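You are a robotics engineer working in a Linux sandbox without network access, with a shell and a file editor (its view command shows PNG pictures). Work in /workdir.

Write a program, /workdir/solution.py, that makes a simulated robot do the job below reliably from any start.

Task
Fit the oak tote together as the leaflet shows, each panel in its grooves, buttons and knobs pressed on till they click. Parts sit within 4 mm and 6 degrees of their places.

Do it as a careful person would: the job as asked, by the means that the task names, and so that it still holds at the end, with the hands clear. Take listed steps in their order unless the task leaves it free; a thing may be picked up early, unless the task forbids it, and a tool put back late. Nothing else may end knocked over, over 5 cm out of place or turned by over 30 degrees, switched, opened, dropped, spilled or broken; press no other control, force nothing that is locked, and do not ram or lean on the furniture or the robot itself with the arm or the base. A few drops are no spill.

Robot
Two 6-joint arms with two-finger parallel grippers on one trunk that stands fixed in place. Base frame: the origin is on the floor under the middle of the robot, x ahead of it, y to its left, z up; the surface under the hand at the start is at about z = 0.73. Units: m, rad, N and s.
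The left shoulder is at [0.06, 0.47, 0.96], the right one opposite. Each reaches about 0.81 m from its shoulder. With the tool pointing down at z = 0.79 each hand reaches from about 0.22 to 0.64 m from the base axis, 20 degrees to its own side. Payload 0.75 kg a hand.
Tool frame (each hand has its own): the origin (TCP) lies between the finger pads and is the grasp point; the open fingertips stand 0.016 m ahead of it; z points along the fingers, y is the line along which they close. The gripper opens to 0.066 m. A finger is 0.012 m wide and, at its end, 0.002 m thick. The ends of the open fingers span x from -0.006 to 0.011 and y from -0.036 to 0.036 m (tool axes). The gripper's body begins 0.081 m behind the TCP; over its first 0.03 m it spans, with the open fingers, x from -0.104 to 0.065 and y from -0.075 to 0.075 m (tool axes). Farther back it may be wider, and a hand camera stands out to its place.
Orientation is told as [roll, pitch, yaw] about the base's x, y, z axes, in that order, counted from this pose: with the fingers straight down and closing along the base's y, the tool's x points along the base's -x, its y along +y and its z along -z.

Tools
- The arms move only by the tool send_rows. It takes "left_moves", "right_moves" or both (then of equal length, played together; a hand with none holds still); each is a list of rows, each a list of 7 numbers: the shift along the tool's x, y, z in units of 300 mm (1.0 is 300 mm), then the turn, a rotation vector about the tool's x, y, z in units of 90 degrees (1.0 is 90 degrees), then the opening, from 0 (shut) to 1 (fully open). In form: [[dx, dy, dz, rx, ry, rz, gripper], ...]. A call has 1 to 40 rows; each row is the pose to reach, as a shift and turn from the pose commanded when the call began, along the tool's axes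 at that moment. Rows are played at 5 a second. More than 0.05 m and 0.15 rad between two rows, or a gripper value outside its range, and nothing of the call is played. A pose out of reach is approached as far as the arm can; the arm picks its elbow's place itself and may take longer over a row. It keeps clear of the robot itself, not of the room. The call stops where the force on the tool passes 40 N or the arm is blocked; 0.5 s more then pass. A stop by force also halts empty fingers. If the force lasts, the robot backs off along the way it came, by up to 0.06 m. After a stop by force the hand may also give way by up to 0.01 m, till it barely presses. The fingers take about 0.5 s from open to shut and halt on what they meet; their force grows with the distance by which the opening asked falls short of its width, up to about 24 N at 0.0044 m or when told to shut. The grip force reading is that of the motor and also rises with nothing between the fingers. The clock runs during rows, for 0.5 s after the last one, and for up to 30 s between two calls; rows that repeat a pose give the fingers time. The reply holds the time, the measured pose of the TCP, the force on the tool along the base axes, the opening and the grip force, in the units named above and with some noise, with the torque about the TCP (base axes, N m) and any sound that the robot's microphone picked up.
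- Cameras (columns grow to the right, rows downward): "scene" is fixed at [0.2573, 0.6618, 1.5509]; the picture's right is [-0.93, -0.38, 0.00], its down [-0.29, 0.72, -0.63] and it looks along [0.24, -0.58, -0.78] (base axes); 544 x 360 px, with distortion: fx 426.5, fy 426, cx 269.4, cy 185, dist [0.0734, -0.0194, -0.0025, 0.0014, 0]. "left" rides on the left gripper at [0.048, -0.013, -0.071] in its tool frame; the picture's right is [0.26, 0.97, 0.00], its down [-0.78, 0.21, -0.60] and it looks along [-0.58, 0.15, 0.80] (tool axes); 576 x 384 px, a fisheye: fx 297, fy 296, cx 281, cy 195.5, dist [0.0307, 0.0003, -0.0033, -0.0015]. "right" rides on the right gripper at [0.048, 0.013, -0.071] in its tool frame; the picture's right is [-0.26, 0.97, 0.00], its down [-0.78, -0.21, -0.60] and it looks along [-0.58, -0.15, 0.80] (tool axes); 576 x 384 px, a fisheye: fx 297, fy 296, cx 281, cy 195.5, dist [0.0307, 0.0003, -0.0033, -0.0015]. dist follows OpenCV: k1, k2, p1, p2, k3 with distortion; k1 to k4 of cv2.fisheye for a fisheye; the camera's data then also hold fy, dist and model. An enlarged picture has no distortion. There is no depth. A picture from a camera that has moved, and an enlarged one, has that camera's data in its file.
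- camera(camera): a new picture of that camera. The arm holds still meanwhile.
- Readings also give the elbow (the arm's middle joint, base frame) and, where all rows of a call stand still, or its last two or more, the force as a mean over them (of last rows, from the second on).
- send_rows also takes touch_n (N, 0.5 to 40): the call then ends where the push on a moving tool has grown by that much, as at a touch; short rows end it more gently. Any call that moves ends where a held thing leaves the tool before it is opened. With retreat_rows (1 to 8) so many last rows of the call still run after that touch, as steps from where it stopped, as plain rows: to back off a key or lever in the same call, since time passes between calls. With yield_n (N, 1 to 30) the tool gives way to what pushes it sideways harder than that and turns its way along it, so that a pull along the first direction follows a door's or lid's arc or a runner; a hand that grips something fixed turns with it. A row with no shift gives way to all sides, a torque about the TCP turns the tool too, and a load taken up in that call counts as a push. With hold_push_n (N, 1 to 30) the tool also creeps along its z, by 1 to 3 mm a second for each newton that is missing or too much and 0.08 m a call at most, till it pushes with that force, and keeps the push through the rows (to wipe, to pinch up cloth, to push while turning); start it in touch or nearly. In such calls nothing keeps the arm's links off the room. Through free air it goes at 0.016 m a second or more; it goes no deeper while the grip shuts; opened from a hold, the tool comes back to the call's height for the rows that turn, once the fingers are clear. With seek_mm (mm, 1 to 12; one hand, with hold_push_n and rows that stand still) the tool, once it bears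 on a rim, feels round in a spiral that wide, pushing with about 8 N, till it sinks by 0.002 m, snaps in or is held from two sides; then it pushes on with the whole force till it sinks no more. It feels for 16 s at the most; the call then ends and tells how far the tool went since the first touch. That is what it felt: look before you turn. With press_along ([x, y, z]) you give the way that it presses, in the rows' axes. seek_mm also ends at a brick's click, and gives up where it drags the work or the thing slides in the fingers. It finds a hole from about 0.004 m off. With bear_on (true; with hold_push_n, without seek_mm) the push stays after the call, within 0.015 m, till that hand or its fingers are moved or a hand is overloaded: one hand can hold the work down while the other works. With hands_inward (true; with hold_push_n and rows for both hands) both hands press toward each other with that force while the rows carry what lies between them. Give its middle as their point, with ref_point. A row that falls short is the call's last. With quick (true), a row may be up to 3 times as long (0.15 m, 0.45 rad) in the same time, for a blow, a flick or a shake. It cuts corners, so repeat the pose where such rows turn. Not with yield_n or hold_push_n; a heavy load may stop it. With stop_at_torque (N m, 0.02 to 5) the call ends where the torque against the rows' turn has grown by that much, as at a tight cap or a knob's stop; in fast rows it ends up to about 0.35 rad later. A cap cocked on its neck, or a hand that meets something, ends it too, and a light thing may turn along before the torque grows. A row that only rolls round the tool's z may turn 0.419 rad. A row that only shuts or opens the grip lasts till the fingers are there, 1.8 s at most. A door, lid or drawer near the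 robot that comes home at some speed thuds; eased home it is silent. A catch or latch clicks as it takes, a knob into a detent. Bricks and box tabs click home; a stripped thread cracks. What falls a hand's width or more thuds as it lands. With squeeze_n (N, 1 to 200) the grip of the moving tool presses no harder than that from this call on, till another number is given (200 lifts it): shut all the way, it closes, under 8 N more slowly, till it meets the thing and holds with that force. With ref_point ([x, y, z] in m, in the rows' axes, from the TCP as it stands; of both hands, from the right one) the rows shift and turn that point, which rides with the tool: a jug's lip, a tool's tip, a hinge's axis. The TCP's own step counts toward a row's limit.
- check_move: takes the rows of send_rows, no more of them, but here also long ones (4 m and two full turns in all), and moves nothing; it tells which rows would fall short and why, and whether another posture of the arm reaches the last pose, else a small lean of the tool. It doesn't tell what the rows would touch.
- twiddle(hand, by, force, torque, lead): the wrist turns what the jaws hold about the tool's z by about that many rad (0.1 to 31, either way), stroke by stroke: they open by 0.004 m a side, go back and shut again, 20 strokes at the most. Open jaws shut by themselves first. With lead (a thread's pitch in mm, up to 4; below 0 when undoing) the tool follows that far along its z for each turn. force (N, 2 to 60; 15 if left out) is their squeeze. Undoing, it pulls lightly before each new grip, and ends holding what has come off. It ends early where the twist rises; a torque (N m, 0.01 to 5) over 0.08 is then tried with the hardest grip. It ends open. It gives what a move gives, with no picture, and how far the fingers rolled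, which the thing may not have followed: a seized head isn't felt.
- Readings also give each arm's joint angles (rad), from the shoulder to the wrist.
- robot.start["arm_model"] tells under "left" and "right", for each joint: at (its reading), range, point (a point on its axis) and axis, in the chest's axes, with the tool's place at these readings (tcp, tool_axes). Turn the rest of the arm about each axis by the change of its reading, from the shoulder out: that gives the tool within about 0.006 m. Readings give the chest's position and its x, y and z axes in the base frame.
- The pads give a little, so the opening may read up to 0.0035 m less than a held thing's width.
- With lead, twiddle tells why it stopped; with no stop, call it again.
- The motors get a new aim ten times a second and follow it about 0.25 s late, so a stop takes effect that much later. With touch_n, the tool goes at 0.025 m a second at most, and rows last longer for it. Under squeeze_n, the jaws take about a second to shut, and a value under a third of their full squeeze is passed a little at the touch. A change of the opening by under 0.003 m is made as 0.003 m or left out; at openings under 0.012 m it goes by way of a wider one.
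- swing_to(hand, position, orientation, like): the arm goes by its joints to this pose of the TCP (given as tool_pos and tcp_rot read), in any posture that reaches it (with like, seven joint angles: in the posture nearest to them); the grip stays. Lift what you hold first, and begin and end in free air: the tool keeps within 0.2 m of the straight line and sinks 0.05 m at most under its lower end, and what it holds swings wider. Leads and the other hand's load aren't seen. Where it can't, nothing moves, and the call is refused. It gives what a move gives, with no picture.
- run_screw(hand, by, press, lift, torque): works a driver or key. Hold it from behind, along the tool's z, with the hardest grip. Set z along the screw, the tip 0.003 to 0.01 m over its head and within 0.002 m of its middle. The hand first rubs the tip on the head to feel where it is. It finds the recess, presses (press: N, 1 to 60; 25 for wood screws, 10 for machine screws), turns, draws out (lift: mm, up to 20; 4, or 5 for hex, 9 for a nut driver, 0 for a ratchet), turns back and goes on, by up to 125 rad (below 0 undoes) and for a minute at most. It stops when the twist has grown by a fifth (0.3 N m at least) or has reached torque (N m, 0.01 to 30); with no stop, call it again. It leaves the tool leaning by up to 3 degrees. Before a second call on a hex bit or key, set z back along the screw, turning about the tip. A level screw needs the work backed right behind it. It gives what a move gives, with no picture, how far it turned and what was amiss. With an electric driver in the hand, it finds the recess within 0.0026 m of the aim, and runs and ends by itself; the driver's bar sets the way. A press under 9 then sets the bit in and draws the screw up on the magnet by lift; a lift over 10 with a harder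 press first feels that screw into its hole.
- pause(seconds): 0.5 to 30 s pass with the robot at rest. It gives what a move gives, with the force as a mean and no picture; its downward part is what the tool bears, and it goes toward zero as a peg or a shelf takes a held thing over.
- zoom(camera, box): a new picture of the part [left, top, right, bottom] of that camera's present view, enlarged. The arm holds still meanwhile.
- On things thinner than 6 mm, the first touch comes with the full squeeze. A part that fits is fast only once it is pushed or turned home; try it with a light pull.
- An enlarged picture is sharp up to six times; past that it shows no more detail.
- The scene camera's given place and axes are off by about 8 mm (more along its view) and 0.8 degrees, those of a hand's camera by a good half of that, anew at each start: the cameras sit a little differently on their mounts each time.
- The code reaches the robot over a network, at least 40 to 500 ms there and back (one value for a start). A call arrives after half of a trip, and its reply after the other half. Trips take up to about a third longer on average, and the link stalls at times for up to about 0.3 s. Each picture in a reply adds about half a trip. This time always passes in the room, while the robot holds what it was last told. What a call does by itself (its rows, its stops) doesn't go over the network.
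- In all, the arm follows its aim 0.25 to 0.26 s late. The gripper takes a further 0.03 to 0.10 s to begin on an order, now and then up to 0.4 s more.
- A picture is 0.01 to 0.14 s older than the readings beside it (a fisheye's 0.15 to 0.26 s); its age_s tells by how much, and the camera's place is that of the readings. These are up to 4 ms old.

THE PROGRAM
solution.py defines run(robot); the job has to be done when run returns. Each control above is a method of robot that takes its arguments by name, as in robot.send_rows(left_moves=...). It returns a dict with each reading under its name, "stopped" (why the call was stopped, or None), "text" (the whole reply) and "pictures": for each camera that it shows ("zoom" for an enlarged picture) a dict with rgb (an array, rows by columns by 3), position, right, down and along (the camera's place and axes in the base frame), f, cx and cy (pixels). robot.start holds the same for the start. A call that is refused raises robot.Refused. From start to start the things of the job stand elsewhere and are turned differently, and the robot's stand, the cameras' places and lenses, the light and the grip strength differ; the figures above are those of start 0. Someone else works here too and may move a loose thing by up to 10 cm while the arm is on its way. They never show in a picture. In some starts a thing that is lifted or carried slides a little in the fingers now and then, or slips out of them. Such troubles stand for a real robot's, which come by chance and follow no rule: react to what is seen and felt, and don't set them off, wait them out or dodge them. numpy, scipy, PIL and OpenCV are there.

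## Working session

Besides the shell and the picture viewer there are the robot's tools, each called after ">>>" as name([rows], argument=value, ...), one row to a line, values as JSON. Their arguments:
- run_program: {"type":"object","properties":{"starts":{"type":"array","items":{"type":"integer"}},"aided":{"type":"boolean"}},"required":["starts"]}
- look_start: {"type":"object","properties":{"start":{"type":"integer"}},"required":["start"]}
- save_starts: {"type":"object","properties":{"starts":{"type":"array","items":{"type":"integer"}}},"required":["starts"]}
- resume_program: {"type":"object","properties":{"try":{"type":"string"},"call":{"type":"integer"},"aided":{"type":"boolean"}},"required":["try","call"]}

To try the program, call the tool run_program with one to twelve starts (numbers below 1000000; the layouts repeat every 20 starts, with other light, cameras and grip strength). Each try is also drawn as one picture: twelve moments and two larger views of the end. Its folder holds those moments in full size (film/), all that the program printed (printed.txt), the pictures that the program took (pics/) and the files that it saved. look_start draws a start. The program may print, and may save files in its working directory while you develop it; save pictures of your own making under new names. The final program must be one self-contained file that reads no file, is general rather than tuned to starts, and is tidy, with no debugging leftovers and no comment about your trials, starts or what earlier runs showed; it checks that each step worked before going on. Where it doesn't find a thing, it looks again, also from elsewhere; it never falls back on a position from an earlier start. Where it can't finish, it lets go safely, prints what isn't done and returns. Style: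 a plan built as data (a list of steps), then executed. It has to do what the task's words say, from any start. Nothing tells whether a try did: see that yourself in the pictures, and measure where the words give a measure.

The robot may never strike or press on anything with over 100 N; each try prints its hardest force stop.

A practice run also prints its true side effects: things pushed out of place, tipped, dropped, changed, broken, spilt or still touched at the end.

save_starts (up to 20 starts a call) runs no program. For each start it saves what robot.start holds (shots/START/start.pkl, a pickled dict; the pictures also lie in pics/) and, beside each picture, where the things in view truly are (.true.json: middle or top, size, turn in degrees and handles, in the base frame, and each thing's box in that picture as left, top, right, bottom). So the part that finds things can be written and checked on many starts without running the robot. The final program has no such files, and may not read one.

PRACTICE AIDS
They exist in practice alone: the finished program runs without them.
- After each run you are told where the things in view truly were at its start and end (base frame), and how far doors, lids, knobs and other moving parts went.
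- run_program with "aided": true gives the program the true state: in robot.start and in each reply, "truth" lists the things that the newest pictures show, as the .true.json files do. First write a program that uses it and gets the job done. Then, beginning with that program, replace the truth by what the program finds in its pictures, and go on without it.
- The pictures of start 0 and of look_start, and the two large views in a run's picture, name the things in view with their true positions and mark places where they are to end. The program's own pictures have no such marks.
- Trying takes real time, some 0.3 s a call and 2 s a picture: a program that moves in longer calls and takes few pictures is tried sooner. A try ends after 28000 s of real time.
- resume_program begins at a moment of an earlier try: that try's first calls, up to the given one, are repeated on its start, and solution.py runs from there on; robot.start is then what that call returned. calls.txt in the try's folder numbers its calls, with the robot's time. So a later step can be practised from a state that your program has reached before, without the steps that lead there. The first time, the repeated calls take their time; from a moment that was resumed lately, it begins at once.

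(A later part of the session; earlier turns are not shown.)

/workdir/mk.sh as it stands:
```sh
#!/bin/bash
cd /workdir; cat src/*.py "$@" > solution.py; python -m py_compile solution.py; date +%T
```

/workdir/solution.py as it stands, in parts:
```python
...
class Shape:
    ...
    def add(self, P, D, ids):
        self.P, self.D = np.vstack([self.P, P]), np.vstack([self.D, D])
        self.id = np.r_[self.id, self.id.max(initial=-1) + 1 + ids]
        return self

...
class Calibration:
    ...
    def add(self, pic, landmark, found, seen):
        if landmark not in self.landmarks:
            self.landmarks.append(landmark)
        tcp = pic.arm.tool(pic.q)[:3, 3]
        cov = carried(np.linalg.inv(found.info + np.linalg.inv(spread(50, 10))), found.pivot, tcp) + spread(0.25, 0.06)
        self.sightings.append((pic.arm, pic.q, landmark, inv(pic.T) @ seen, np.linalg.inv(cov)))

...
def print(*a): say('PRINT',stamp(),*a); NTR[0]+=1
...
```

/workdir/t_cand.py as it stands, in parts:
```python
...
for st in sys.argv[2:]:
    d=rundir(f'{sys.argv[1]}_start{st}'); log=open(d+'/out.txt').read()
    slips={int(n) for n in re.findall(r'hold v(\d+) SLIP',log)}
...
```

>>> run_program(starts=[120,121,122,123,124,125,126,127,128,129])

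```text
start 120: the program ran to its end; ended at 2025 s after 1010 calls; force stops 0; side effects: none; picture: runs/040_start120/film.png
truly, at the start (base frame, m): corner post middle [0.591, 0.397, 0.787], turned -169.0 degrees; corner post middle [0.593, 0.229, 0.787], turned 108.0 degrees; corner post middle [0.356, 0.16, 0.787], turned -177.0 degrees; corner post middle [0.533, 0.177, 0.787], turned -68.0 degrees; tall post middle [0.52, 0.225, 0.835], turned -90.0 degrees; tall post middle [0.52, 0.291, 0.835], turned -90.0 degrees; ply panel middle [0.335, -0.23, 0.778], turned -90.0 degrees; ply panel middle [0.381, -0.23, 0.778], turned -90.0 degrees; ply panel middle [0.427, -0.23, 0.778], turned -90.0 degrees; ply panel middle [0.473, -0.23, 0.778], turned -90.0 degrees; ply panel middle [0.519, -0.23, 0.778], turned -90.0 degrees; ply panel middle [0.565, -0.23, 0.778], turned -90.0 degrees; carrying bar middle [0.307, -0.034, 0.749], turned 59.0 degrees; red button middle [0.274, 0.323, 0.746], turned -153.0 degrees; red button middle [0.631, 0.167, 0.748], turned -100.0 degrees; red button middle [0.379, 0.342, 0.748], turned -111.0 degrees
truly, at the end (base frame, m): corner post middle [0.42, 0.126, 0.791], turned -90.0 degrees; corner post middle [0.422, -0.106, 0.791], turned 0.0 degrees; corner post middle [0.536, 0.127, 0.791], turned -179.0 degrees; corner post middle [0.538, -0.106, 0.791], turned 90.0 degrees; tall post middle [0.421, 0.01, 0.835], turned -90.0 degrees; tall post middle [0.537, 0.011, 0.835], turned -90.0 degrees; ply panel middle [0.479, -0.106, 0.794], turned 0.0 degrees; ply panel middle [0.479, 0.126, 0.794], turned 0.0 degrees; ply panel middle [0.421, 0.068, 0.794], turned -90.0 degrees; ply panel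 middle [0.537, 0.068, 0.794], turned -90.0 degrees; ply panel middle [0.537, -0.048, 0.794], turned -90.0 degrees; carrying bar middle [0.478, 0.01, 0.909], turned 0.0 degrees; red button middle [0.42, 0.126, 0.84], turned -83.0 degrees; red button middle [0.536, 0.127, 0.84], turned -68.0 degrees; red button middle [0.538, -0.106, 0.84], turned -164.0 degrees; walnut knob middle [0.537, 0.011, 0.932], turned -15.0 degrees
DONE [1010 t2025 cpu421 m405] [0]

start 121: the program ran to its end; ended at 2130 s after 1002 calls; force stops 0; side effects: none; picture: runs/040_start121/film.png
truly, at the start (base frame, m): corner post middle [0.571, 0.217, 0.787], turned -99.0 degrees; corner post middle [0.44, 0.457, 0.754], turned 147.0 degrees; corner post middle [0.629, 0.241, 0.787], turned -39.0 degrees; corner post middle [0.271, 0.362, 0.778], turned -56.0 degrees; tall post middle [0.52, 0.225, 0.835], turned -90.0 degrees; tall post middle [0.52, 0.291, 0.835], turned -90.0 degrees; ply panel middle [0.335, -0.23, 0.778], turned -90.0 degrees; ply panel middle [0.381, -0.23, 0.778], turned -90.0 degrees; ply panel middle [0.427, -0.23, 0.778], turned -90.0 degrees; ply panel middle [0.473, -0.23, 0.778], turned -90.0 degrees; ply panel middle [0.519, -0.23, 0.778], turned -90.0 degrees; ply panel middle [0.565, -0.23, 0.778], turned -90.0 degrees; carrying bar middle [0.342, -0.07, 0.749], turned 112.0 degrees; red button middle [0.409, 0.186, 0.748], turned -28.0 degrees; red button middle [0.303, 0.288, 0.748], turned 88.0 degrees; red button middle [0.605, 0.359, 0.748], turned 87.0 degrees
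truly, at the end (base frame, m): corner post middle [0.538, 0.126, 0.791], turned -180.0 degrees; corner post middle [0.538, -0.106, 0.791], turned 90.0 degrees; corner post middle [0.422, 0.126, 0.791], turned -89.0 degrees; corner post middle [0.422, -0.106, 0.791], turned -1.0 degrees; tall post middle [0.422, 0.01, 0.835], turned -90.0 degrees; tall post middle [0.538, 0.01, 0.835], turned -90.0 degrees; ply panel middle [0.422, 0.068, 0.794], turned -90.0 degrees; ply panel middle [0.538, -0.049, 0.794], turned -90.0 degrees; ply panel middle [0.538, 0.068, 0.794], turned -90.0 degrees; ply panel middle [0.48, 0.126, 0.794], turned 0.0 degrees; ply panel middle [0.48, -0.107, 0.794], turned 0.0 degrees; ply panel middle [0.422, -0.049, 0.794], turned -89.0 degrees; carrying bar middle [0.479, 0.009, 0.909], turned -180.0 degrees; red button middle [0.422, -0.106, 0.84], turned 2.0 degrees; red button middle [0.422, 0.126, 0.84], turned 134.0 degrees; red button middle [0.538, 0.126, 0.84], turned 88.0 degrees
DONE [1002 t2130 cpu360 m412] [1]

start 122: the program ran to its end; ended at 2000 s after 999 calls; force stops 0; side effects: none; picture: runs/040_start122/film.png
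truly, at the start (base frame, m): corner post middle [0.307, -0.138, 0.787], turned -28.0 degrees; corner post middle [0.296, 0.326, 0.778], turned 145.0 degrees; corner post middle [0.306, -0.029, 0.787], turned -6.0 degrees; tall post middle [0.52, 0.125, 0.835], turned -90.0 degrees; tall post middle [0.52, 0.191, 0.835], turned -90.0 degrees; ply panel middle [0.335, -0.33, 0.778], turned -90.0 degrees; ply panel middle [0.381, -0.33, 0.778], turned -90.0 degrees; ply panel middle [0.427, -0.33, 0.778], turned -90.0 degrees; ply panel middle [0.473, -0.33, 0.778], turned -90.0 degrees; ply panel middle [0.519, -0.33, 0.778], turned -90.0 degrees; ply panel middle [0.565, -0.33, 0.778], turned -90.0 degrees; carrying bar middle [0.289, -0.303, 0.749], turned -92.0 degrees; red button middle [0.303, 0.134, 0.748], turned 31.0 degrees; red button middle [0.545, 0.078, 0.748], turned -7.0 degrees; red button middle [0.353, 0.307, 0.748], turned -178.0 degrees; red button middle [0.354, 0.014, 0.748], turned -59.0 degrees
truly, at the end (base frame, m): corner post middle [0.421, 0.026, 0.791], turned -90.0 degrees; corner post middle [0.538, 0.026, 0.791], turned -179.0 degrees; corner post middle [0.421, -0.206, 0.791], turned 0.0 degrees; corner post middle [0.537, -0.207, 0.791], turned 90.0 degrees; tall post middle [0.421, -0.09, 0.835], turned -90.0 degrees; tall post middle [0.538, -0.091, 0.835], turned -90.0 degrees; ply panel middle [0.479, -0.206, 0.794], turned 0.0 degrees; ply panel middle [0.479, 0.026, 0.794], turned 179.0 degrees; ply panel middle [0.537, -0.148, 0.794], turned -90.0 degrees; ply panel middle [0.538, -0.032, 0.794], turned -90.0 degrees; ply panel middle [0.421, -0.033, 0.794], turned -90.0 degrees; ply panel middle [0.421, -0.149,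 0.794], turned -90.0 degrees; carrying bar middle [0.479, -0.091, 0.909], turned -180.0 degrees; red button middle [0.537, -0.207, 0.84], turned 134.0 degrees; red button middle [0.421, -0.206, 0.84], turned 129.0 degrees; red button middle [0.421, 0.026, 0.84], turned 46.0 degrees
DONE [999 t2000 cpu349 m374] [1]

start 123: the program ran to its end; ended at 2051 s after 1015 calls; force stops 0; side effects: none; picture: runs/040_start123/film.png
truly, at the start (base frame, m): corner post middle [0.366, -0.27, 0.787], turned -29.0 degrees; corner post middle [0.347, -0.05, 0.752], turned -16.0 degrees; corner post middle [0.606, -0.094, 0.787], turned -8.0 degrees; corner post middle [0.545, 0.186, 0.787], turned -72.0 degrees; tall post middle [0.52, 0.025, 0.835], turned -90.0 degrees; tall post middle [0.52, 0.091, 0.835], turned -90.0 degrees; ply panel middle [0.335, -0.43, 0.778], turned -90.0 degrees; ply panel middle [0.381, -0.43, 0.778], turned -90.0 degrees; ply panel middle [0.427, -0.43, 0.778], turned -90.0 degrees; ply panel middle [0.473, -0.43, 0.778], turned -90.0 degrees; ply panel middle [0.519, -0.43, 0.778], turned -90.0 degrees; ply panel middle [0.565, -0.43, 0.778], turned -90.0 degrees; carrying bar middle [0.255, -0.076, 0.743], turned -89.0 degrees; red button middle [0.285, 0.14, 0.748], turned -174.0 degrees; red button middle [0.605, 0.072, 0.748], turned 90.0 degrees; red button middle [0.463, 0.218, 0.745], turned 152.0 degrees
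truly, at the end (base frame, m): corner post middle [0.538, -0.074, 0.791], turned -179.0 degrees; corner post middle [0.422, -0.306, 0.791], turned -2.0 degrees; corner post middle [0.538, -0.306, 0.791], turned 91.0 degrees; corner post middle [0.422, -0.074, 0.791], turned -90.0 degrees; tall post middle [0.538, -0.19, 0.835], turned -90.0 degrees; tall post middle [0.421, -0.19, 0.835], turned -90.0 degrees; ply panel middle [0.48, -0.307, 0.794], turned 0.0 degrees; ply panel middle [0.48, -0.075, 0.794], turned 180.0 degrees; ply panel middle [0.538, -0.132, 0.794], turned -90.0 degrees; ply panel middle [0.537, -0.249, 0.794], turned -90.0 degrees; ply panel middle [0.422, -0.132, 0.794], turned -90.0 degrees; ply panel middle [0.421, -0.249, 0.794], turned 90.0 degrees; carrying bar middle [0.48, -0.191, 0.909], turned -180.0 degrees; red button middle [0.538, -0.306, 0.84], turned -135.0 degrees; red button middle [0.422, -0.074, 0.84], turned 30.0 degrees; red button middle [0.538, -0.074, 0.84], turned 14.0 degrees
DONE [1015 t2051 cpu426 m403] [6]

start 124: the program ran to its end; ended at 2122 s after 1055 calls; force stops 0; side effects: none; picture: runs/040_start124/film.png
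truly, at the start (base frame, m): corner post middle [0.317, 0.307, 0.778], turned 13.0 degrees; corner post middle [0.501, 0.375, 0.778], turned -146.0 degrees; corner post middle [0.361, 0.107, 0.787], turned -21.0 degrees; corner post middle [0.32, 0.185, 0.778], turned -156.0 degrees; tall post middle [0.57, 0.175, 0.835], turned -90.0 degrees; tall post middle [0.57, 0.241, 0.835], turned -90.0 degrees; ply panel middle [0.385, -0.28, 0.778], turned -90.0 degrees; ply panel middle [0.431, -0.28, 0.778], turned -90.0 degrees; ply panel middle [0.477, -0.28, 0.778], turned -90.0 degrees; ply panel middle [0.523, -0.28, 0.778], turned -90.0 degrees; ply panel middle [0.569, -0.28, 0.778], turned -90.0 degrees; ply panel middle [0.615, -0.28, 0.778], turned -90.0 degrees; carrying bar middle [0.363, -0.087, 0.749], turned -72.0 degrees; red button middle [0.638, 0.379, 0.739], turned 179.0 degrees; red button middle [0.64, 0.148, 0.748], turned 150.0 degrees; red button middle [0.664, 0.228, 0.748], turned -21.0 degrees
truly, at the end (base frame, m): corner post middle [0.471, -0.156, 0.791], turned 0.0 degrees; corner post middle [0.588, 0.076, 0.791], turned 178.0 degrees; corner post middle [0.587, -0.157, 0.791], turned 91.0 degrees; corner post middle [0.471, 0.076, 0.791], turned -90.0 degrees; tall post middle [0.587, -0.04, 0.835], turned 90.0 degrees; tall post middle [0.471, -0.04, 0.835], turned -90.0 degrees; ply panel middle [0.587, 0.018, 0.794], turned 90.0 degrees; ply panel middle [0.587, -0.099, 0.794], turned -90.0 degrees; ply panel middle [0.471, 0.019, 0.794], turned -90.0 degrees; ply panel middle [0.529, 0.076, 0.794], turned 0.0 degrees; ply panel middle [0.471, -0.099, 0.794], turned -90.0 degrees; ply panel middle [0.528, -0.156, 0.794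], turned -180.0 degrees; carrying bar middle [0.528, -0.04, 0.909], turned 0.0 degrees; red button middle [0.471, 0.076, 0.84], turned -165.0 degrees; red button middle [0.587, -0.157, 0.84], turned 29.0 degrees; red button middle [0.471, -0.156, 0.84], turned -62.0 degrees
DONE [1055 t2122 cpu403 m389] [0]

start 125: the program ran to its end; ended at 2136 s after 995 calls; force stops 0; side effects: none; picture: runs/040_start125/film.png
truly, at the start (base frame, m): corner post middle [0.589, 0.283, 0.787], turned 93.0 degrees; corner post middle [0.565, 0.34, 0.787], turned -167.0 degrees; corner post middle [0.517, 0.345, 0.787], turned -104.0 degrees; corner post middle [0.314, 0.216, 0.778], turned 100.0 degrees; tall post middle [0.57, 0.175, 0.835], turned -90.0 degrees; tall post middle [0.57, 0.241, 0.835], turned -90.0 degrees; ply panel middle [0.385, -0.28, 0.778], turned -90.0 degrees; ply panel middle [0.431, -0.28, 0.778], turned -90.0 degrees; ply panel middle [0.477, -0.28, 0.778], turned -90.0 degrees; ply panel middle [0.523, -0.28, 0.778], turned -90.0 degrees; ply panel middle [0.569, -0.28, 0.778], turned -90.0 degrees; ply panel middle [0.615, -0.28, 0.778], turned -90.0 degrees; carrying bar middle [0.371, -0.023, 0.749], turned 39.0 degrees; red button middle [0.318, 0.313, 0.744], turned -145.0 degrees; red button middle [0.44, 0.377, 0.739], turned -118.0 degrees; red button middle [0.346, 0.379, 0.739], turned -165.0 degrees
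truly, at the end (base frame, m): corner post middle [0.588, -0.157, 0.791], turned 91.0 degrees; corner post middle [0.472, -0.156, 0.791], turned -1.0 degrees; corner post middle [0.472, 0.076, 0.791], turned -90.0 degrees; corner post middle [0.588, 0.075, 0.791], turned 179.0 degrees; tall post middle [0.588, -0.04, 0.835], turned 90.0 degrees; tall post middle [0.472, -0.04, 0.835], turned -90.0 degrees; ply panel middle [0.588, -0.098, 0.794], turned 90.0 degrees; ply panel middle [0.588, 0.017, 0.794], turned -90.0 degrees; ply panel middle [0.473, 0.018, 0.794], turned -90.0 degrees; ply panel middle [0.472, -0.098, 0.794], turned -90.0 degrees; ply panel middle [0.53, 0.076, 0.794], turned 0.0 degrees; ply panel middle [0.53, -0.157, 0.794], turned 180.0 degrees; carrying bar middle [0.529, -0.041, 0.909], turned 0.0 degrees; red button middle [0.588, 0.075, 0.84], turned 4.0 degrees; red button middle [0.472, 0.076, 0.84], turned -161.0 degrees; red button middle [0.472, -0.156, 0.84], turned -135.0 degrees
DONE [995 t2136 cpu392 m384] [2]

start 126: the program ran to its end; ended at 2117 s after 1022 calls; force stops 0; side effects: none; picture: runs/040_start126/film.png
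truly, at the start (base frame, m): corner post middle [0.311, -0.111, 0.778], turned -103.0 degrees; corner post middle [0.373, 0.067, 0.787], turned -168.0 degrees; corner post middle [0.459, 0.304, 0.787], turned 41.0 degrees; corner post middle [0.584, 0.341, 0.787], turned -34.0 degrees; tall post middle [0.57, 0.175, 0.835], turned -90.0 degrees; tall post middle [0.57, 0.241, 0.835], turned -90.0 degrees; ply panel middle [0.385, -0.28, 0.778], turned -90.0 degrees; ply panel middle [0.431, -0.28, 0.778], turned -90.0 degrees; ply panel middle [0.477, -0.28, 0.778], turned -90.0 degrees; ply panel middle [0.523, -0.28, 0.778], turned -90.0 degrees; ply panel middle [0.569, -0.28, 0.778], turned -90.0 degrees; ply panel middle [0.615, -0.28, 0.778], turned -90.0 degrees; carrying bar middle [0.385, -0.04, 0.749], turned -88.0 degrees; red button middle [0.322, 0.217, 0.745], turned 171.0 degrees; red button middle [0.664, 0.317, 0.748], turned 105.0 degrees; red button middle [0.344, 0.152, 0.748], turned -141.0 degrees
truly, at the end (base frame, m): corner post middle [0.588, -0.156, 0.791], turned 90.0 degrees; corner post middle [0.588, 0.076, 0.791], turned 180.0 degrees; corner post middle [0.472, -0.156, 0.791], turned 0.0 degrees; corner post middle [0.472, 0.076, 0.791], turned -90.0 degrees; tall post middle [0.588, -0.04, 0.835], turned 90.0 degrees; tall post middle [0.472, -0.04, 0.835], turned -90.0 degrees; ply panel middle [0.472, -0.098, 0.794], turned 90.0 degrees; ply panel middle [0.472, 0.018, 0.794], turned -90.0 degrees; ply panel middle [0.588, 0.018, 0.794], turned -90.0 degrees; ply panel middle [0.588, -0.098, 0.794], turned -90.0 degrees; ply panel middle [0.53, 0.077, 0.794], turned 0.0 degrees; ply panel middle [0.529, -0.156, 0.794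], turned -180.0 degrees; carrying bar middle [0.529, -0.04, 0.909], turned 180.0 degrees; red button middle [0.588, 0.076, 0.84], turned -23.0 degrees; red button middle [0.472, 0.076, 0.84], turned 106.0 degrees; red button middle [0.588, -0.156, 0.84], turned -128.0 degrees
DONE [1022 t2117 cpu384 m390] [2]

start 127: the program ran to its end; ended at 2184 s after 1036 calls; force stops 0; side effects: none; picture: runs/040_start127/film.png
truly, at the start (base frame, m): corner post middle [0.532, 0.294, 0.787], turned -128.0 degrees; corner post middle [0.422, 0.287, 0.787], turned 95.0 degrees; corner post middle [0.743, 0.262, 0.743], turned 96.0 degrees; corner post middle [0.389, 0.122, 0.787], turned -98.0 degrees; tall post middle [0.57, 0.175, 0.835], turned -90.0 degrees; tall post middle [0.57, 0.241, 0.835], turned -90.0 degrees; ply panel middle [0.385, -0.28, 0.778], turned -90.0 degrees; ply panel middle [0.431, -0.28, 0.778], turned -90.0 degrees; ply panel middle [0.477, -0.28, 0.778], turned -90.0 degrees; ply panel middle [0.523, -0.28, 0.778], turned -90.0 degrees; ply panel middle [0.569, -0.28, 0.778], turned -90.0 degrees; ply panel middle [0.615, -0.28, 0.778], turned -90.0 degrees; carrying bar middle [0.37, -0.026, 0.749], turned 63.0 degrees; red button middle [0.441, 0.127, 0.748], turned 103.0 degrees; red button middle [0.4, 0.38, 0.739], turned 64.0 degrees; red button middle [0.625, 0.153, 0.748], turned 157.0 degrees
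truly, at the end (base frame, m): corner post middle [0.472, 0.076, 0.791], turned -88.0 degrees; corner post middle [0.588, 0.076, 0.791], turned -179.0 degrees; corner post middle [0.588, -0.156, 0.791], turned 91.0 degrees; corner post middle [0.472, -0.156, 0.791], turned 0.0 degrees; tall post middle [0.587, -0.04, 0.835], turned 90.0 degrees; tall post middle [0.471, -0.04, 0.835], turned -90.0 degrees; ply panel middle [0.588, -0.098, 0.794], turned -90.0 degrees; ply panel middle [0.472, 0.019, 0.794], turned -90.0 degrees; ply panel middle [0.588, 0.018, 0.794], turned 90.0 degrees; ply panel middle [0.471, -0.098, 0.794], turned -90.0 degrees; ply panel middle [0.53, 0.077, 0.794], turned -1.0 degrees; ply panel middle [0.53, -0.156, 0.794], turned 180.0 degrees; carrying bar middle [0.529, -0.04, 0.909], turned 0.0 degrees; red button middle [0.472, 0.076, 0.84], turned -138.0 degrees; red button middle [0.472, -0.156, 0.84], turned -115.0 degrees; red button middle [0.588, 0.076, 0.84], turned 158.0 degrees
DONE [1036 t2184 cpu379 m406] [2]

start 128: the program ran to its end; ended at 2031 s after 1029 calls; force stops 0; side effects: none; picture: runs/040_start128/film.png
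truly, at the start (base frame, m): corner post middle [0.629, 0.278, 0.787], turned -24.0 degrees; corner post middle [0.31, 0.328, 0.778], turned -103.0 degrees; corner post middle [0.324, 0.024, 0.787], turned -139.0 degrees; corner post middle [0.607, -0.048, 0.787], turned 32.0 degrees; tall post middle [0.52, 0.125, 0.835], turned -90.0 degrees; tall post middle [0.52, 0.191, 0.835], turned -90.0 degrees; ply panel middle [0.335, -0.33, 0.778], turned -90.0 degrees; ply panel middle [0.381, -0.33, 0.778], turned -90.0 degrees; ply panel middle [0.427, -0.33, 0.778], turned -90.0 degrees; ply panel middle [0.473, -0.33, 0.778], turned -90.0 degrees; ply panel middle [0.519, -0.33, 0.778], turned -90.0 degrees; ply panel middle [0.565, -0.33, 0.778], turned -90.0 degrees; carrying bar middle [0.344, -0.152, 0.749], turned 70.0 degrees; red button middle [0.623, 0.202, 0.748], turned 133.0 degrees; red button middle [0.415, 0.077, 0.748], turned 177.0 degrees; red button middle [0.618, 0.056, 0.748], turned -110.0 degrees
truly, at the end (base frame, m): corner post middle [0.422, -0.206, 0.791], turned -2.0 degrees; corner post middle [0.538, 0.026, 0.791], turned -178.0 degrees; corner post middle [0.422, 0.026, 0.791], turned -90.0 degrees; corner post middle [0.537, -0.206, 0.791], turned 91.0 degrees; tall post middle [0.422, -0.09, 0.835], turned -89.0 degrees; tall post middle [0.538, -0.09, 0.835], turned -90.0 degrees; ply panel middle [0.537, -0.149, 0.794], turned 90.0 degrees; ply panel middle [0.48, 0.025, 0.794], turned 180.0 degrees; ply panel middle [0.48, -0.207, 0.794], turned 0.0 degrees; ply panel middle [0.538, -0.033, 0.794], turned -90.0 degrees; ply panel middle [0.422, -0.148, 0.794], turned 90.0 degrees; carrying bar middle [0.479, -0.09,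 0.909], turned 0.0 degrees; red button middle [0.538, 0.026, 0.84], turned 134.0 degrees; red button middle [0.422, 0.026, 0.84], turned -168.0 degrees; red button middle [0.422, -0.206, 0.84], turned -50.0 degrees; red button middle [0.537, -0.206, 0.84], turned 65.0 degrees
DONE [1029 t2031 cpu379 m376] [1]

start 129: the program ran to its end; ended at 1968 s after 986 calls; force stops 0; side effects: none; picture: runs/040_start129/film.png
truly, at the start (base frame, m): corner post middle [0.572, 0.402, 0.787], turned -74.0 degrees; corner post middle [0.637, 0.265, 0.787], turned 155.0 degrees; corner post middle [0.294, 0.423, 0.778], turned -4.0 degrees; corner post middle [0.58, 0.29, 0.787], turned -45.0 degrees; tall post middle [0.52, 0.225, 0.835], turned -90.0 degrees; tall post middle [0.52, 0.291, 0.835], turned -90.0 degrees; ply panel middle [0.335, -0.23, 0.778], turned -90.0 degrees; ply panel middle [0.381, -0.23, 0.778], turned -90.0 degrees; ply panel middle [0.427, -0.23, 0.778], turned -90.0 degrees; ply panel middle [0.473, -0.23, 0.778], turned -90.0 degrees; ply panel middle [0.519, -0.23, 0.778], turned -90.0 degrees; ply panel middle [0.565, -0.23, 0.778], turned -90.0 degrees; carrying bar middle [0.349, -0.08, 0.749], turned 80.0 degrees; red button middle [0.288, 0.336, 0.748], turned -148.0 degrees; red button middle [0.476, 0.364, 0.748], turned 139.0 degrees; red button middle [0.309, 0.12, 0.748], turned 169.0 degrees
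truly, at the end (base frame, m): corner post middle [0.422, 0.126, 0.791], turned -90.0 degrees; corner post middle [0.421, -0.107, 0.791], turned 0.0 degrees; corner post middle [0.538, 0.126, 0.791], turned -178.0 degrees; corner post middle [0.538, -0.107, 0.791], turned 91.0 degrees; tall post middle [0.422, 0.009, 0.835], turned -90.0 degrees; tall post middle [0.538, 0.01, 0.835], turned -90.0 degrees; ply panel middle [0.538, -0.049, 0.794], turned -90.0 degrees; ply panel middle [0.538, 0.068, 0.794], turned -91.0 degrees; ply panel middle [0.421, -0.049, 0.794], turned -90.0 degrees; ply panel middle [0.479, -0.107, 0.794], turned 0.0 degrees; ply panel middle [0.48, 0.125, 0.794], turned 0.0 degrees; carrying bar middle [0.479, 0.009, 0.909], turned 0.0 degrees; red button middle [0.422, 0.126, 0.84], turned -6.0 degrees; red button middle [0.421, -0.107, 0.84], turned -40.0 degrees; red button middle [0.538, -0.107, 0.84], turned 110.0 degrees; walnut knob middle [0.422, 0.009, 0.932], turned 159.0 degrees
DONE [986 t1968 cpu445 m433] [1]
```

```bash
cd /workdir; grep -E "PRINT|searched|DRAG|ABANDON" runs/040_start*/out.txt | cut -c6-200 | sed 's#/out.txt##'; grep -c "snap" runs/040_start*/out.txt | tr '\n' ' '
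```

```text
040_start121:PRINT [646 t1467 cpu292 m412] far right button: the button is not where it was seen
040_start121:[656 t1496 cpu294 m412] searched {'button': 1} found [('button', array([349., 113., 749.]), 2)]
040_start122:PRINT [747 t1540 cpu296 m374] near right button: the left hand did not get hold of the button
040_start123:PRINT [523 t1100 cpu277 m403] right end panel: the panel has slipped in the fingers
040_start123:PRINT [649 t1327 cpu307 m403] near left button: the left hand cannot go straight there
040_start123:PRINT [677 t1386 cpu320 m403] near left button: the right hand was stopped: stopped in row 6 (right hand): the held thing left the tool; the commanded pose is now the measure
040_start123:PRINT [677 t1386 cpu320 m403] near left button: the button is not between the fingers
040_start123:[687 t1410 cpu323 m403] searched {'button': 1} found [('button', array([360., -14., 748.]), 171)]
040_start123:PRINT [839 t1725 cpu376 m403] bar: the bar has slipped in the fingers
040_start123:PRINT [888 t1837 cpu397 m403] far knob: the knob has slipped in the fingers
040_start125:PRINT [480 t1106 cpu232 m384] near left panel: the panel has slipped in the fingers
040_start125:PRINT [778 t1703 cpu338 m384] near right button: the button is not where it was seen
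040_start125:[787 t1722 cpu340 m384] searched {'button': 1} found [('button', array([397., 406., 739.]), 1)]
040_start126:PRINT [446 t1007 cpu221 m390] near left panel: the panel has slipped in the fingers
040_start126:PRINT [481 t1067 cpu234 m390] near left panel: the near left post does not show in its place
040_start127:PRINT [847 t1841 cpu332 m406] bar: the right hand was stopped: stopped in row 5 (right hand): the held thing left the tool; the commanded pose is now the measured one
040_start127:PRINT [847 t1841 cpu332 m406] bar: the bar is not between the fingers
040_start127:[856 t1862 cpu333 m406] searched {'bar': 1} found [('bar', array([365., -31., 749.]), 0)]
040_start128:PRINT [197 t462 cpu131 m376] far right post: the bar is no longer where it was seen
040_start128:[205 t478 cpu133 m376] searched {'bar': 1} found [('bar', array([324., -95., 749.]), 1)]
040_start129:PRINT [819 t1661 cpu381 m433] bar: the bar has slipped in the fingers
runs/040_start120/out.txt:6 runs/040_start121/out.txt:6 runs/040_start122/out.txt:6 runs/040_start123/out.txt:6 runs/040_start124/out.txt:6 runs/040_start125/out.txt:6 runs/040_start126/out.txt:6 runs/040_start127/out.txt:6 runs/040_start128/out.txt:6 runs/040_start129/out.txt:6 
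```

View /workdir/runs/040_start123/film.png

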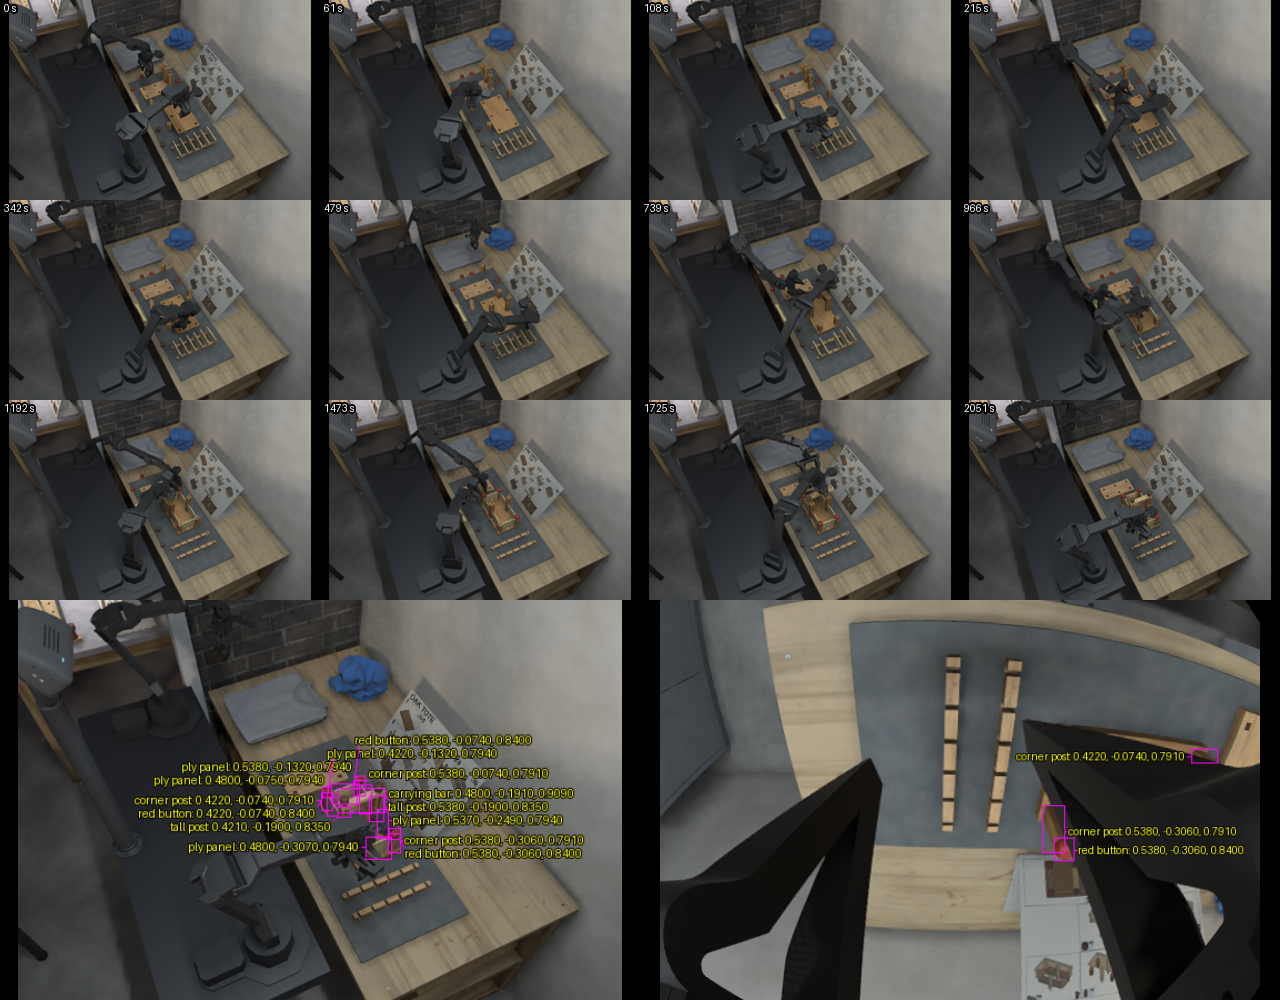

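```bash
cd /workdir; grep -B7 "!! call.*left the tool" runs/040_start123/out.txt runs/040_start127/out.txt -h | cut -c1-170 | grep -v CHECKPOINT; echo; grep -h -B8 -A6 "cannot go straight" runs/040_start123/out.txt | cut -c1-170 | grep -v CHECKPOINT; echo; grep -h -B14 -A8 "does not show in its place" runs/040_start126/out.txt | cut -c1-190 | grep -v CHECKPOINT
```

```text
[667 t1369 cpu319 m403] pick right button [347.  26. 760.] p[ 0.  0. 12.] az-60 t10  ^ room 0.30
  see v196 [-0.5  0.2  1.  -1.5  0.2 -0.7] 0.70/16
  shut [ 1.1  0.3  0.7  0.2 -0.3 -0. ] F[-4.9, -8.6, 2.3] gap 50.9
  hold v197 own  [-0.2  0.  -0.  -0.2  0.1  0.1] 0.78/13 0.78/13 gap 29.9
[676 t1383 cpu320 m403] fit right p[ 0.  1. 17.] az74 t11 drop 0 room 0.53
   !! call 677 stopped in row 6 (right hand): the held thing left the tool; the commanded pose is now the measured one ['stopped in row 6 (right hand): the held thing lef
--
[838 t1823 cpu330 m406] pick right bar [369. -25. 749.] p[-25.   0.   0.] az0 t25  ^ room 0.11
  see v239 [-0.1  0.7  0.1  0.7  1.1  0. ] 0.51/31
  shut [-0.4  0.6  0.1  0.  -0.2 -0. ] F[-4.8, -6.8, 4.3] gap 44.9
  hold v240 own  [-0.   0.1 -0.5  0.   0.3  0.1] 0.47/15 0.47/15 gap 24.5
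[846 t1838 cpu331 m406] fit right p[-24.  -0.   3.] az0 t25 drop 0 room 0.34
   !! call 847 stopped in row 5 (right hand): the held thing left the tool; the commanded pose is now the measured one ['stopped in row 5 (right hand): the held thing lef

[635 t1293 cpu304 m403] pick left button [390. 226. 730.] p[ 0.  0. 12.] az90 t20   room 0.47
  see v186 [ 0.2 -1.   0.9  0.1 -0.8 -0.6] 0.63/15
  shut [ 0.5 -0.4 -0.1  0.3  0.   0.2] F[1.2, -1.7, 2.1] gap 51.0
  hold v187 own  [ 0.3 -0.  -0.8  0.  -0.6  0.1] 0.79/13 0.80/14 gap 30.1
[643 t1308 cpu305 m403] fit left p[ 0. -0. 12.] az-60 t20 drop 0 room 0.14
  hold v0 both  [-0.4  0.   2.7  0.  -4.5  0. ] 0.62/15 0.63/15 gap 30.0
  look v[188, 189] miss [ 2.5 -1.9 35.5] rot [-4.7 -2.4 -0.3] sc [50 55 88] tote [-1.1 -1.   0.7] F[-6.6, 9.6, 0.4] gap 30.0
PRINT [649 t1327 cpu307 m403] near left button: the left hand cannot go straight there
  hold v190 own  [ 0.2 -0.  -0.8  0.2  0.2  0. ] 0.76/13 0.77/13 gap 30.0
  hold v191 side  [ 0.3 -0.1 -0.5 -0.   0.   0. ] 0.87/11 0.89/11 gap 30.0
  hold settled [ 0.2 -0.1 -0.8  0.1  0.2  0. ]
[651 t1327 cpu317 m403] set down left at [345.  25. 759.]  
  hold v192 own  [ 0.1  0.  -0.  -0.  -0.1  0.1] 0.74/12 0.75/12 gap 30.0

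  hold v122 own  [ 0.1 -0.3 -1.  -0.1  0.1  0.2] 0.51/10 0.52/10 gap 4.9
  hold v123 side  [ 0.5 -0.2  0.3 -0.1 -0.4 -0.4] 0.49/8 0.52/8 gap 4.9
  hold settled [ 0.1 -0.6 -1.1 -0.7  0.1  0. ]
[449 t1012 cpu225 m390] fit left p[ 1. -4. 16.] az-92 t24 drop 12 room 0.30
  hold v0 both  [-0.1  0.5  1.1  0.7 -0.7  0.1] 0.55/18 0.56/18 gap 4.9
  look v[124, 125] miss [-1.8  0.2 32.5] [ -1.5   0.1 100.3] rot [ 0.7  0.5 -0.1] sc [59 70 54 57] tote [-0.3 -0.1  0.4] F[-5.8, 5.0, -0.1] gap 4.9
  look v[126, 127] miss [ 0.1 -0.5  5.9] [ 0.2 -1.  74. ] rot [-0.1  0.2 -0.3] sc [62 78 71 67] tote [0.  0.  0.5] F[16.9, -15.7, 1.2] gap 4.9
  edged 1 [ 0.8  0.5 -1.8] [ 0.9  0.4 67. ] [-0.5  0.8 -1.8  0.2 -0.  -0.1] F[16.8, -16.3, 2.3] gap 4.9
  plunged 2 [ 1.7 -0.4 -4.6] [ 1.8  0.6 64.7] F[-7.1, 6.2, -1.5] gap 4.9
  look v[128, 129] miss [ 1.9 -0.4 -4.3] [ 2.   0.5 65.2] rot [-0.  -0.6  0.5] sc [62 69 61 72] tote [ 0.1 -0.3  0.5] F[-7.1, 6.2, -1.5] gap 4.9
  look v[130, 131] miss [ -1.6   0.8 -54.1] [-1.8  0.2 12.1] rot [-0.2  1.3 -0.4] sc [59 64 45 56] tote [-0.1 -0.5  0.2] F[0.8, -1.7, 3.9] gap 4.9
  edged 9 [ -0.6  -0.2 -65.8] [-0.8 -0.3  3.7] [ 0.3 -0.8  3.7  0.6  0.2 -0.1] F[-9.7, 7.8, -2.3] gap 4.9
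  plunged 2 [  2.3   1.7 -78. ] [ 2.1  1.4 -7.1] F[-6.9, 7.2, 1.3] gap 4.9
  look v[132, 133] miss [  3.    1.3 -78.3] [ 2.7  1.3 -6.2] rot [ 0.9 -2.2  0. ] sc [62 65 25 73] tote [-0.  -0.3  0.3] F[-6.9, 7.2, 1.3] gap 4.9
PRINT [481 t1067 cpu234 m390] near left panel: the near left post does not show in its place
STEP 4 near left post [481 t1067 cpu234 m390]
  hold v134 own  [ 1.1 -0.3 -1.  -0.5  0.9 -0.6] 0.52/10 0.53/11 gap 4.9
  hold v135 side  [ 1.3 -0.3  0.   0.1  0.1 -0.2] 0.65/11 0.65/11 gap 4.9
  hold settled [ 2.2 -0.3 -0.5 -0.5 -0.7 -0.5]
[488 t1093 cpu238 m390] measure [-0.6 -0.1  0.1 -0.5 -0.  -0.1] 0.54/25 v[136, 137] 
STEP 8 near left panel [488 t1093 cpu238 m390]
```

```bash
cd /workdir; ./mk.sh; python - <<'EOF'
import ast,re,collections
src=open('solution.py').read(); t=ast.parse(src)
names=collections.Counter(re.findall(r'[A-Za-z_]\w*',src))
defs=set()
for n in ast.walk(t):
    if isinstance(n,(ast.FunctionDef,ast.ClassDef)): defs.add(n.name)
    elif isinstance(n,ast.Name) and isinstance(n.ctx,ast.Store): defs.add(n.id)
    elif isinstance(n,ast.Attribute) and isinstance(n.ctx,ast.Store): defs.add(n.attr)
    elif isinstance(n,ast.alias): defs.add(n.asname or n.name)
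    elif isinstance(n,ast.arg): defs.add(n.arg)
print('once:',[d for d in defs if names[d]<2])
print('max line',max(map(len,src.split('\n'))), sum(len(l)>130 for l in src.split('\n')))
print(re.findall(r'open\(|/workdir|truth|pickle|json|\bstart \d|trial|debug',src))
EOF
head -5 solution.py; cat src/d_kit.py | head -120
```

```text
10:47:50
once: ['__add__']
max line 153 11
[]
import itertools
import math
from collections import Counter

import cv2


# --------------------------------------------------------------------------------------
# The kit's parts and the hand
# --------------------------------------------------------------------------------------
POST_HALF, TENON_HALF, TENON_LENGTH, PEG_RADIUS = 12.85 * MM, 5.9 * MM, 16.2 * MM, 4.7 * MM
GROOVE_HALF, GROOVE_DEPTH = 3.35 * MM, 5.8 * MM
CORNER_BODY, CORNER_TOP, TALL_BODY, TALL_TOP = 71.2 * MM, 80.8 * MM, 139.6 * MM, 168.8 * MM
PANEL_HALF = np.array([49.9, 2.9, 34.6]) * MM
BAR_HALF, BAR_NECK, BAR_HOLE = np.array([73, 13, 9.6]) * MM, 43.5 * MM, 5 * MM
BASE_HALF, BOARD, HOLE_HALF, PITCH = np.array([78, 136]) * MM, 19.5 * MM, 6.75 * MM, 116 * MM
MAT, MAT_HALF, STAND_HALF = 9.2 * MM, np.array([178.5, 398]) * MM, np.array([110.2, 54.4]) * MM
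BUTTON_PROFILE = np.array([(15.1, 0), (15.9, 0.8), (15.9, 11.7), (12.8, 16), (7.7, 17.9)]) * MM
KNOB_PROFILE = np.array([(12.4, 0), (13.4, 1), (13.4, 20), (10.4, 23.9), (5.4, 25.9)]) * MM
CAP_HOLE = 5.5 * MM
SLOTS = [upright(np.array([46 * k - 115, 0, 39.3]) * MM, math.pi / 2) for k in range(6)]
HOLES = [(x * PITCH / 2, y * PITCH) for x in (-1, 1) for y in (-1, 0, 1)]


def post_shape(grooves, body, top):
    """Origin at the shoulder above the tenon; `grooves` numbers the sides, counted from +x."""
    h, w, d, t, r = POST_HALF, GROOVE_HALF, GROOVE_DEPTH, TENON_HALF, PEG_RADIUS
    shape, outline = Shape(2 * MM), []
    for k in range(4):
        R = about(2, k * math.pi / 2)
        side = [(h, -h), (h, -w), (h - d, -w), (h - d, w), (h, w)] if k in grooves else [(h, -h)]
        outline += [tuple(R[:2, :2] @ p) for p in side]
        for a, b in [(-h, -w), (w, h)] if k in grooves else [(-h, h)]:
            corners = np.array([R @ (h - d - MM, a, 0), R @ (h, b, body)])
            shape.core(corners.min(0), corners.max(0))
    shape.prism(outline, 0, body).core((d - h, d - h, 0), (h - d, h - d, body)).fill((-h, -h, 0), (h, h, body))
    for corner in square(0, 0, t):
        shape.line((*corner, 1.3 * MM - TENON_LENGTH), (*corner, 0))
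    shape.loop(square(0, 0, t), 0).loop(square(0, 0, t - 0.5 * MM), 0.5 * MM - TENON_LENGTH)
    shape.core((0.5 * MM - t, 0.5 * MM - t, -TENON_LENGTH), (t - 0.5 * MM, t - 0.5 * MM, 0))
    shape.fill((-t, -t, -TENON_LENGTH), (t, t, 0)).fill((-r, -r, body), (r, r, top)).ring(0, 0, top, r - 1.2 * MM)
    return shape.lathe([(r, body), (r, top - 1.2 * MM), (r - 1.2 * MM, top)])


def bar_shape():
    shape, (x, y, z) = Shape(2 * MM), BAR_HALF
    for side in (-1, 1):
        lo, hi = sorted((side * BAR_NECK, side * x))
        shape.block((lo, -y, -z), (hi, y, z))
        for face in (-z, z):
            shape.ring(side * PITCH / 2, 0, face, BAR_HOLE)
    return shape.core((-BAR_NECK, 2 * MM - y, 2 * MM - z), (BAR_NECK, y - 2 * MM, z - 2 * MM)).fill(
        (-BAR_NECK, -y, -z), (BAR_NECK, y, z))


def cap_shape(profile):
    """A button or knob; origin in the middle of its underside."""
    shape, (r, h) = Shape(1.5 * MM).lathe(profile).ring(0, 0, 0, CAP_HOLE), profile.max(0)
    slab = Boxes.between([(-0.92 * r, -0.39 * r, 0), (0.92 * r, 0.39 * r, h)])
    for k in range(4):
        shape.bulk += slab.at(upright((0, 0, 0), k * math.pi / 4))
    return shape


def board_shape(half, holes, hole):
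    """Origin in the middle of the top face."""
    shape = Shape(4 * MM).block((-half[0], -half[1], -BOARD), (half[0], half[1], 0))
    shape.spacing = 1.5 * MM
    for x, y in holes:
        shape.loop(square(x, y, hole), 0)
    return shape


def rack_shape(filled):
    """Origin on the mat under the middle of the row of panels."""
    shape, half = Shape(2 * MM), PANEL_HALF[[1, 0, 2]]
    for slot in SLOTS if filled else ():
        shape.block(slot[:3, 3] - half, slot[:3, 3] + half)
    cuts = [-129.5] + [-115 + 46 * k + side * 3.5 for k in range(6) for side in (-1, 1)] + [129.5]
    for y in (-34.8, 34.8):
        for a, b in zip(cuts[::2], cuts[1::2]):
            shape.block(np.array([a, y - 8.3, 0]) * MM, np.array([b, y + 8.3, 21]) * MM)
    shape.bulk = Boxes.between(np.array([[(-129.5, y - 8.3, 0), (129.5, y + 8.3, 21)] for y in (-34.8, 34.8)]) * MM)
    return shape


def leaflet_shape():
    """Origin in the middle of the lower edge; z runs up the sheet and x points behind it."""
    shape, corners = Shape(5 * MM), [(0, -0.21, 0), (0, 0.21, 0), (0, 0.21, 0.297), (0, -0.21, 0.297)]
    for k in range(4):
        shape.line(corners[k - 1], corners[k])
    return shape.core((0, -0.21, 0), (0.002, 0.21, 0.297)).fill((0, -0.212, -0.005), (0.06, 0.212, 0.3))


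GROOVES = {"tall post": (0, 2), "corner post": (0, 1)}
SHAPES = {
    "mat": Shape(5 * MM).loop(square(0, 0, *MAT_HALF), 0).core((*-MAT_HALF, -MAT), (*MAT_HALF, 0)).fill(
        (*-MAT_HALF, -0.04), (*MAT_HALF, 0)),
    "leaflet": leaflet_shape(),
    "base": board_shape(BASE_HALF, HOLES, HOLE_HALF),
    "stand": board_shape(STAND_HALF, [(x * 85 * MM, y * 33 * MM) for x in (-1, 0, 1) for y in (-1, 1)], HOLE_HALF),
    "rack": rack_shape(False),
    "full rack": rack_shape(True),
    "tall post": post_shape(GROOVES["tall post"], TALL_BODY, TALL_TOP),
    "corner post": post_shape(GROOVES["corner post"], CORNER_BODY, CORNER_TOP),
    "panel": Shape(3 * MM).block(-PANEL_HALF, PANEL_HALF),
    "bar": bar_shape(),
    "button": cap_shape(BUTTON_PROFILE),
    "knob": cap_shape(KNOB_PROFILE),
}

FULL_GAP = 66 * MM
FINGER_BOXES = np.array([[(-5, 0, 8), (11, 5, 16)], [(-8, 0, -2), (12, 9.5, 8)], [(-12, 0, -13), (15, 14.5, -2)],
                         [(-20, 0, -33), (22, 24, -13)], [(-29, 0, -73), (29, 30, -33)]]) * MM
FINGER_CORNERS = np.array([(-1.1, 0, 16), (8.5, 0, 16), (8.5, 2.2, 16), (-1.1, 2.2, 16), (14.4, 14.5, -13),
                           (-21.3, 5.5, -40), (-28, 6.5, -48), (28, 6.5, -50), (21, 24, -33), (-19, 24, -33),
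                           (26, 30, -72), (-24, 30, -72), (26, 7, -72), (-24, 7, -72)]) * MM
FINGER_EDGES = np.array([[(-1.1, 0, 16), (8.5, 0, 16)], [(-1.1, 0, 16), (-21.3, 5.5, -40)],
                         [(8.5, 2.15, 16), (14.4, 14.5, -13)]]) * MM
FINGERS = [Shape(MM).hull(FINGER_CORNERS * (1, side, 1)) for side in (-1, 1)]
BODY_BOXES = np.array([[(-25, -77, -103), (28, 77, -72)], [(36, -28, -92), (67, 28, -66)],
                       [(20, -25, -112), (55, 25, -80)], [(-106, -27, -135), (-20, 27, -82)],
                       [(-40, -42, -230), (40, 42, -100)]]) * MM
FOREARM = Shape(MM).block((-0.035, -0.035, 0), (0.035, 0.035, 0.3))
BODY = Shape(MM)
```

```bash
cd /workdir; awk 'length>125 {print FILENAME":"FNR": "$0}' src/*.py
```

```text
src/d_kit.py:127:     fingers = (Boxes.between(FINGER_BOXES * (1, side, 1)).at(pose(None, np.multiply.outer(gap, side * EY / 2))) for side in (1, -1))
src/e_arm.py:104:             done = min(run[-1], done + min(np.interp(done, run[1:], pace), 6 * MM + done, 0.45 * (run[-1] - done) + 0.6 * MM))
src/e_arm.py:117:             out += [blend(last, T, share) for share in shares(max(norm((T - last)[:3, 3]) / 0.008, turn_between(T, last) / 0.04))]
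src/e_arm.py:219:         found = fit_from(pose(None, shifts), pics, [(finger_edges(pics[0].gap), np.eye(4))], [], self.mount[:3, 3], spread(2.5, 0.5), 100)
src/f_room.py:81:             clear = Boxes.between([(0, 0, 0), (0, 0, 0.1)]).at(pose(None, points)).gap(Boxes(obstacles.T[above], obstacles.half[above]), 0.08)
src/f_room.py:95:         return ((np.abs(centres) + halves)[..., :2] < top.shape.extent.max(0)[:2]).all((-1, -2)) & (boxes.gap(others) > 0.012)
src/f_room.py:120:         mixed = a + (b - a) * rng.random((samples, 6)) + rng.normal(size=(samples, 6)) * rng.random((samples, 1)) * 0.12 / STRIDE
src/f_room.py:150:         paths = (self.route(arm, arm.posture(T), margin * MM, samples) for margin, samples in ((20, 40), (14, 200), (8, 400)))
src/g_plan_view.py:48:             shown = pic.inside(uv, 2) & (ray @ pic.T[:3, 2] > 0.02) & (np.hypot(ray[..., 0], ray[..., 1]) < -1.7 * ray[..., 2])
src/g_search.py:113:                        for share, T in self.view.blobs(table + support + height / 2, radius, *TINTS[kind], 20) if share > 0.2]
src/g_search.py:134:             batch = ((share, [T for T in poses if self.free(kind, T, 5.5 * MM if kind == "panel" else 9 * MM)], cov) for share, poses, cov in batch)
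src/g_search.py:169:     mat, stand, rack = search.board("mat", top - BOARD, MAT_HALF), search.board("stand", top, STAND_HALF), search.rack(top - BOARD)
src/h_plan.py:77:         return 2 * np.sum(((G[..., :3, :3] @ PINCH + G[..., :3, 3] - (lo + hi) / 2) / np.maximum((hi - lo) / 2, 0.015)) ** 2, -1)
src/h_plan.py:144:     "panel": Handling("panel", panel_grasps(), 45, turns(2), [(EZ, 40), (-EZ, 40), (EX, 60), (-EX, 60)], drops=(0, 12, 24, 34, 44, 52, 59)),
src/h_plan.py:184:             costs.append(closing.cost + cocking + self.access(arm, closing.tool(tools), widths, obstacles, rise, closing, -MM))
src/h_plan.py:230:                 options += [(costs[k], T[k] @ released, T[k] @ resting) for k in np.argsort(costs)[:1 + 2 * (resting[2, 2] < 0.9 or len(how.alike) < 9)]]
src/i_hands.py:60:             return max(search(start, wide, swings=(0, -11, 11)), search(start, wide, slides(ways, (7, 14, 21, 28))), key=worth)
src/i_hands.py:81:         if in_doubt and self.room.watch(arm.partner, thing.corners(), [T, backed(T, STANDOFF), moved(T, -UP * 0.03)], T[:3, 1]):
src/i_hands.py:108:             poses = thing.T @ (turns(12) if thing.kind in TWINS and thing.T[2, 2] < 0.95 else TWINS.get(thing.kind, turns(1)))
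src/j_job.py:248:                     if now < min(later - 1.5, NEVER - 2, self.planner.easiest_pick(thing, self.obstacles_after(step.kind, thing)) + 0.5):
src/j_job.py:268:                 total, released, _ = self.planner.resting_place(pick.arm, pick.thing, G, values, obstacles(pick.thing), best[0] - cost - 0.5)
src/j_job.py:282:         return [Pick(thing, arm, *self.planner.picks(arm, thing, self.room.obstacles(without=[thing]), 1.2 - 2 * self.troubles))
src/j_job.py:319:         cost, pick, g = self.by_resting(picks, values, lambda thing: room.obstacles(without=[thing]), (min(totals.min(), NEVER), picks[k], g))
src/j_job.py:328:         fitting = self.whim(planner.fits(arm, thing, G[None], goal, step.rise + CLEARANCE)[..., 0] + how.cost(G) + how.risk(G))
src/j_job.py:333:             cost, released, resting = planner.resting_place(arm, thing, G, values, self.room.obstacles(without=[thing]), easiest)
src/j_job.py:359:             pics.append(look_at(room, arm, thing.middle(), 0.22, 70 * len(pics) - 35 + 9 * self.troubles, 50, 0.04 + thing.size() / 2))
```

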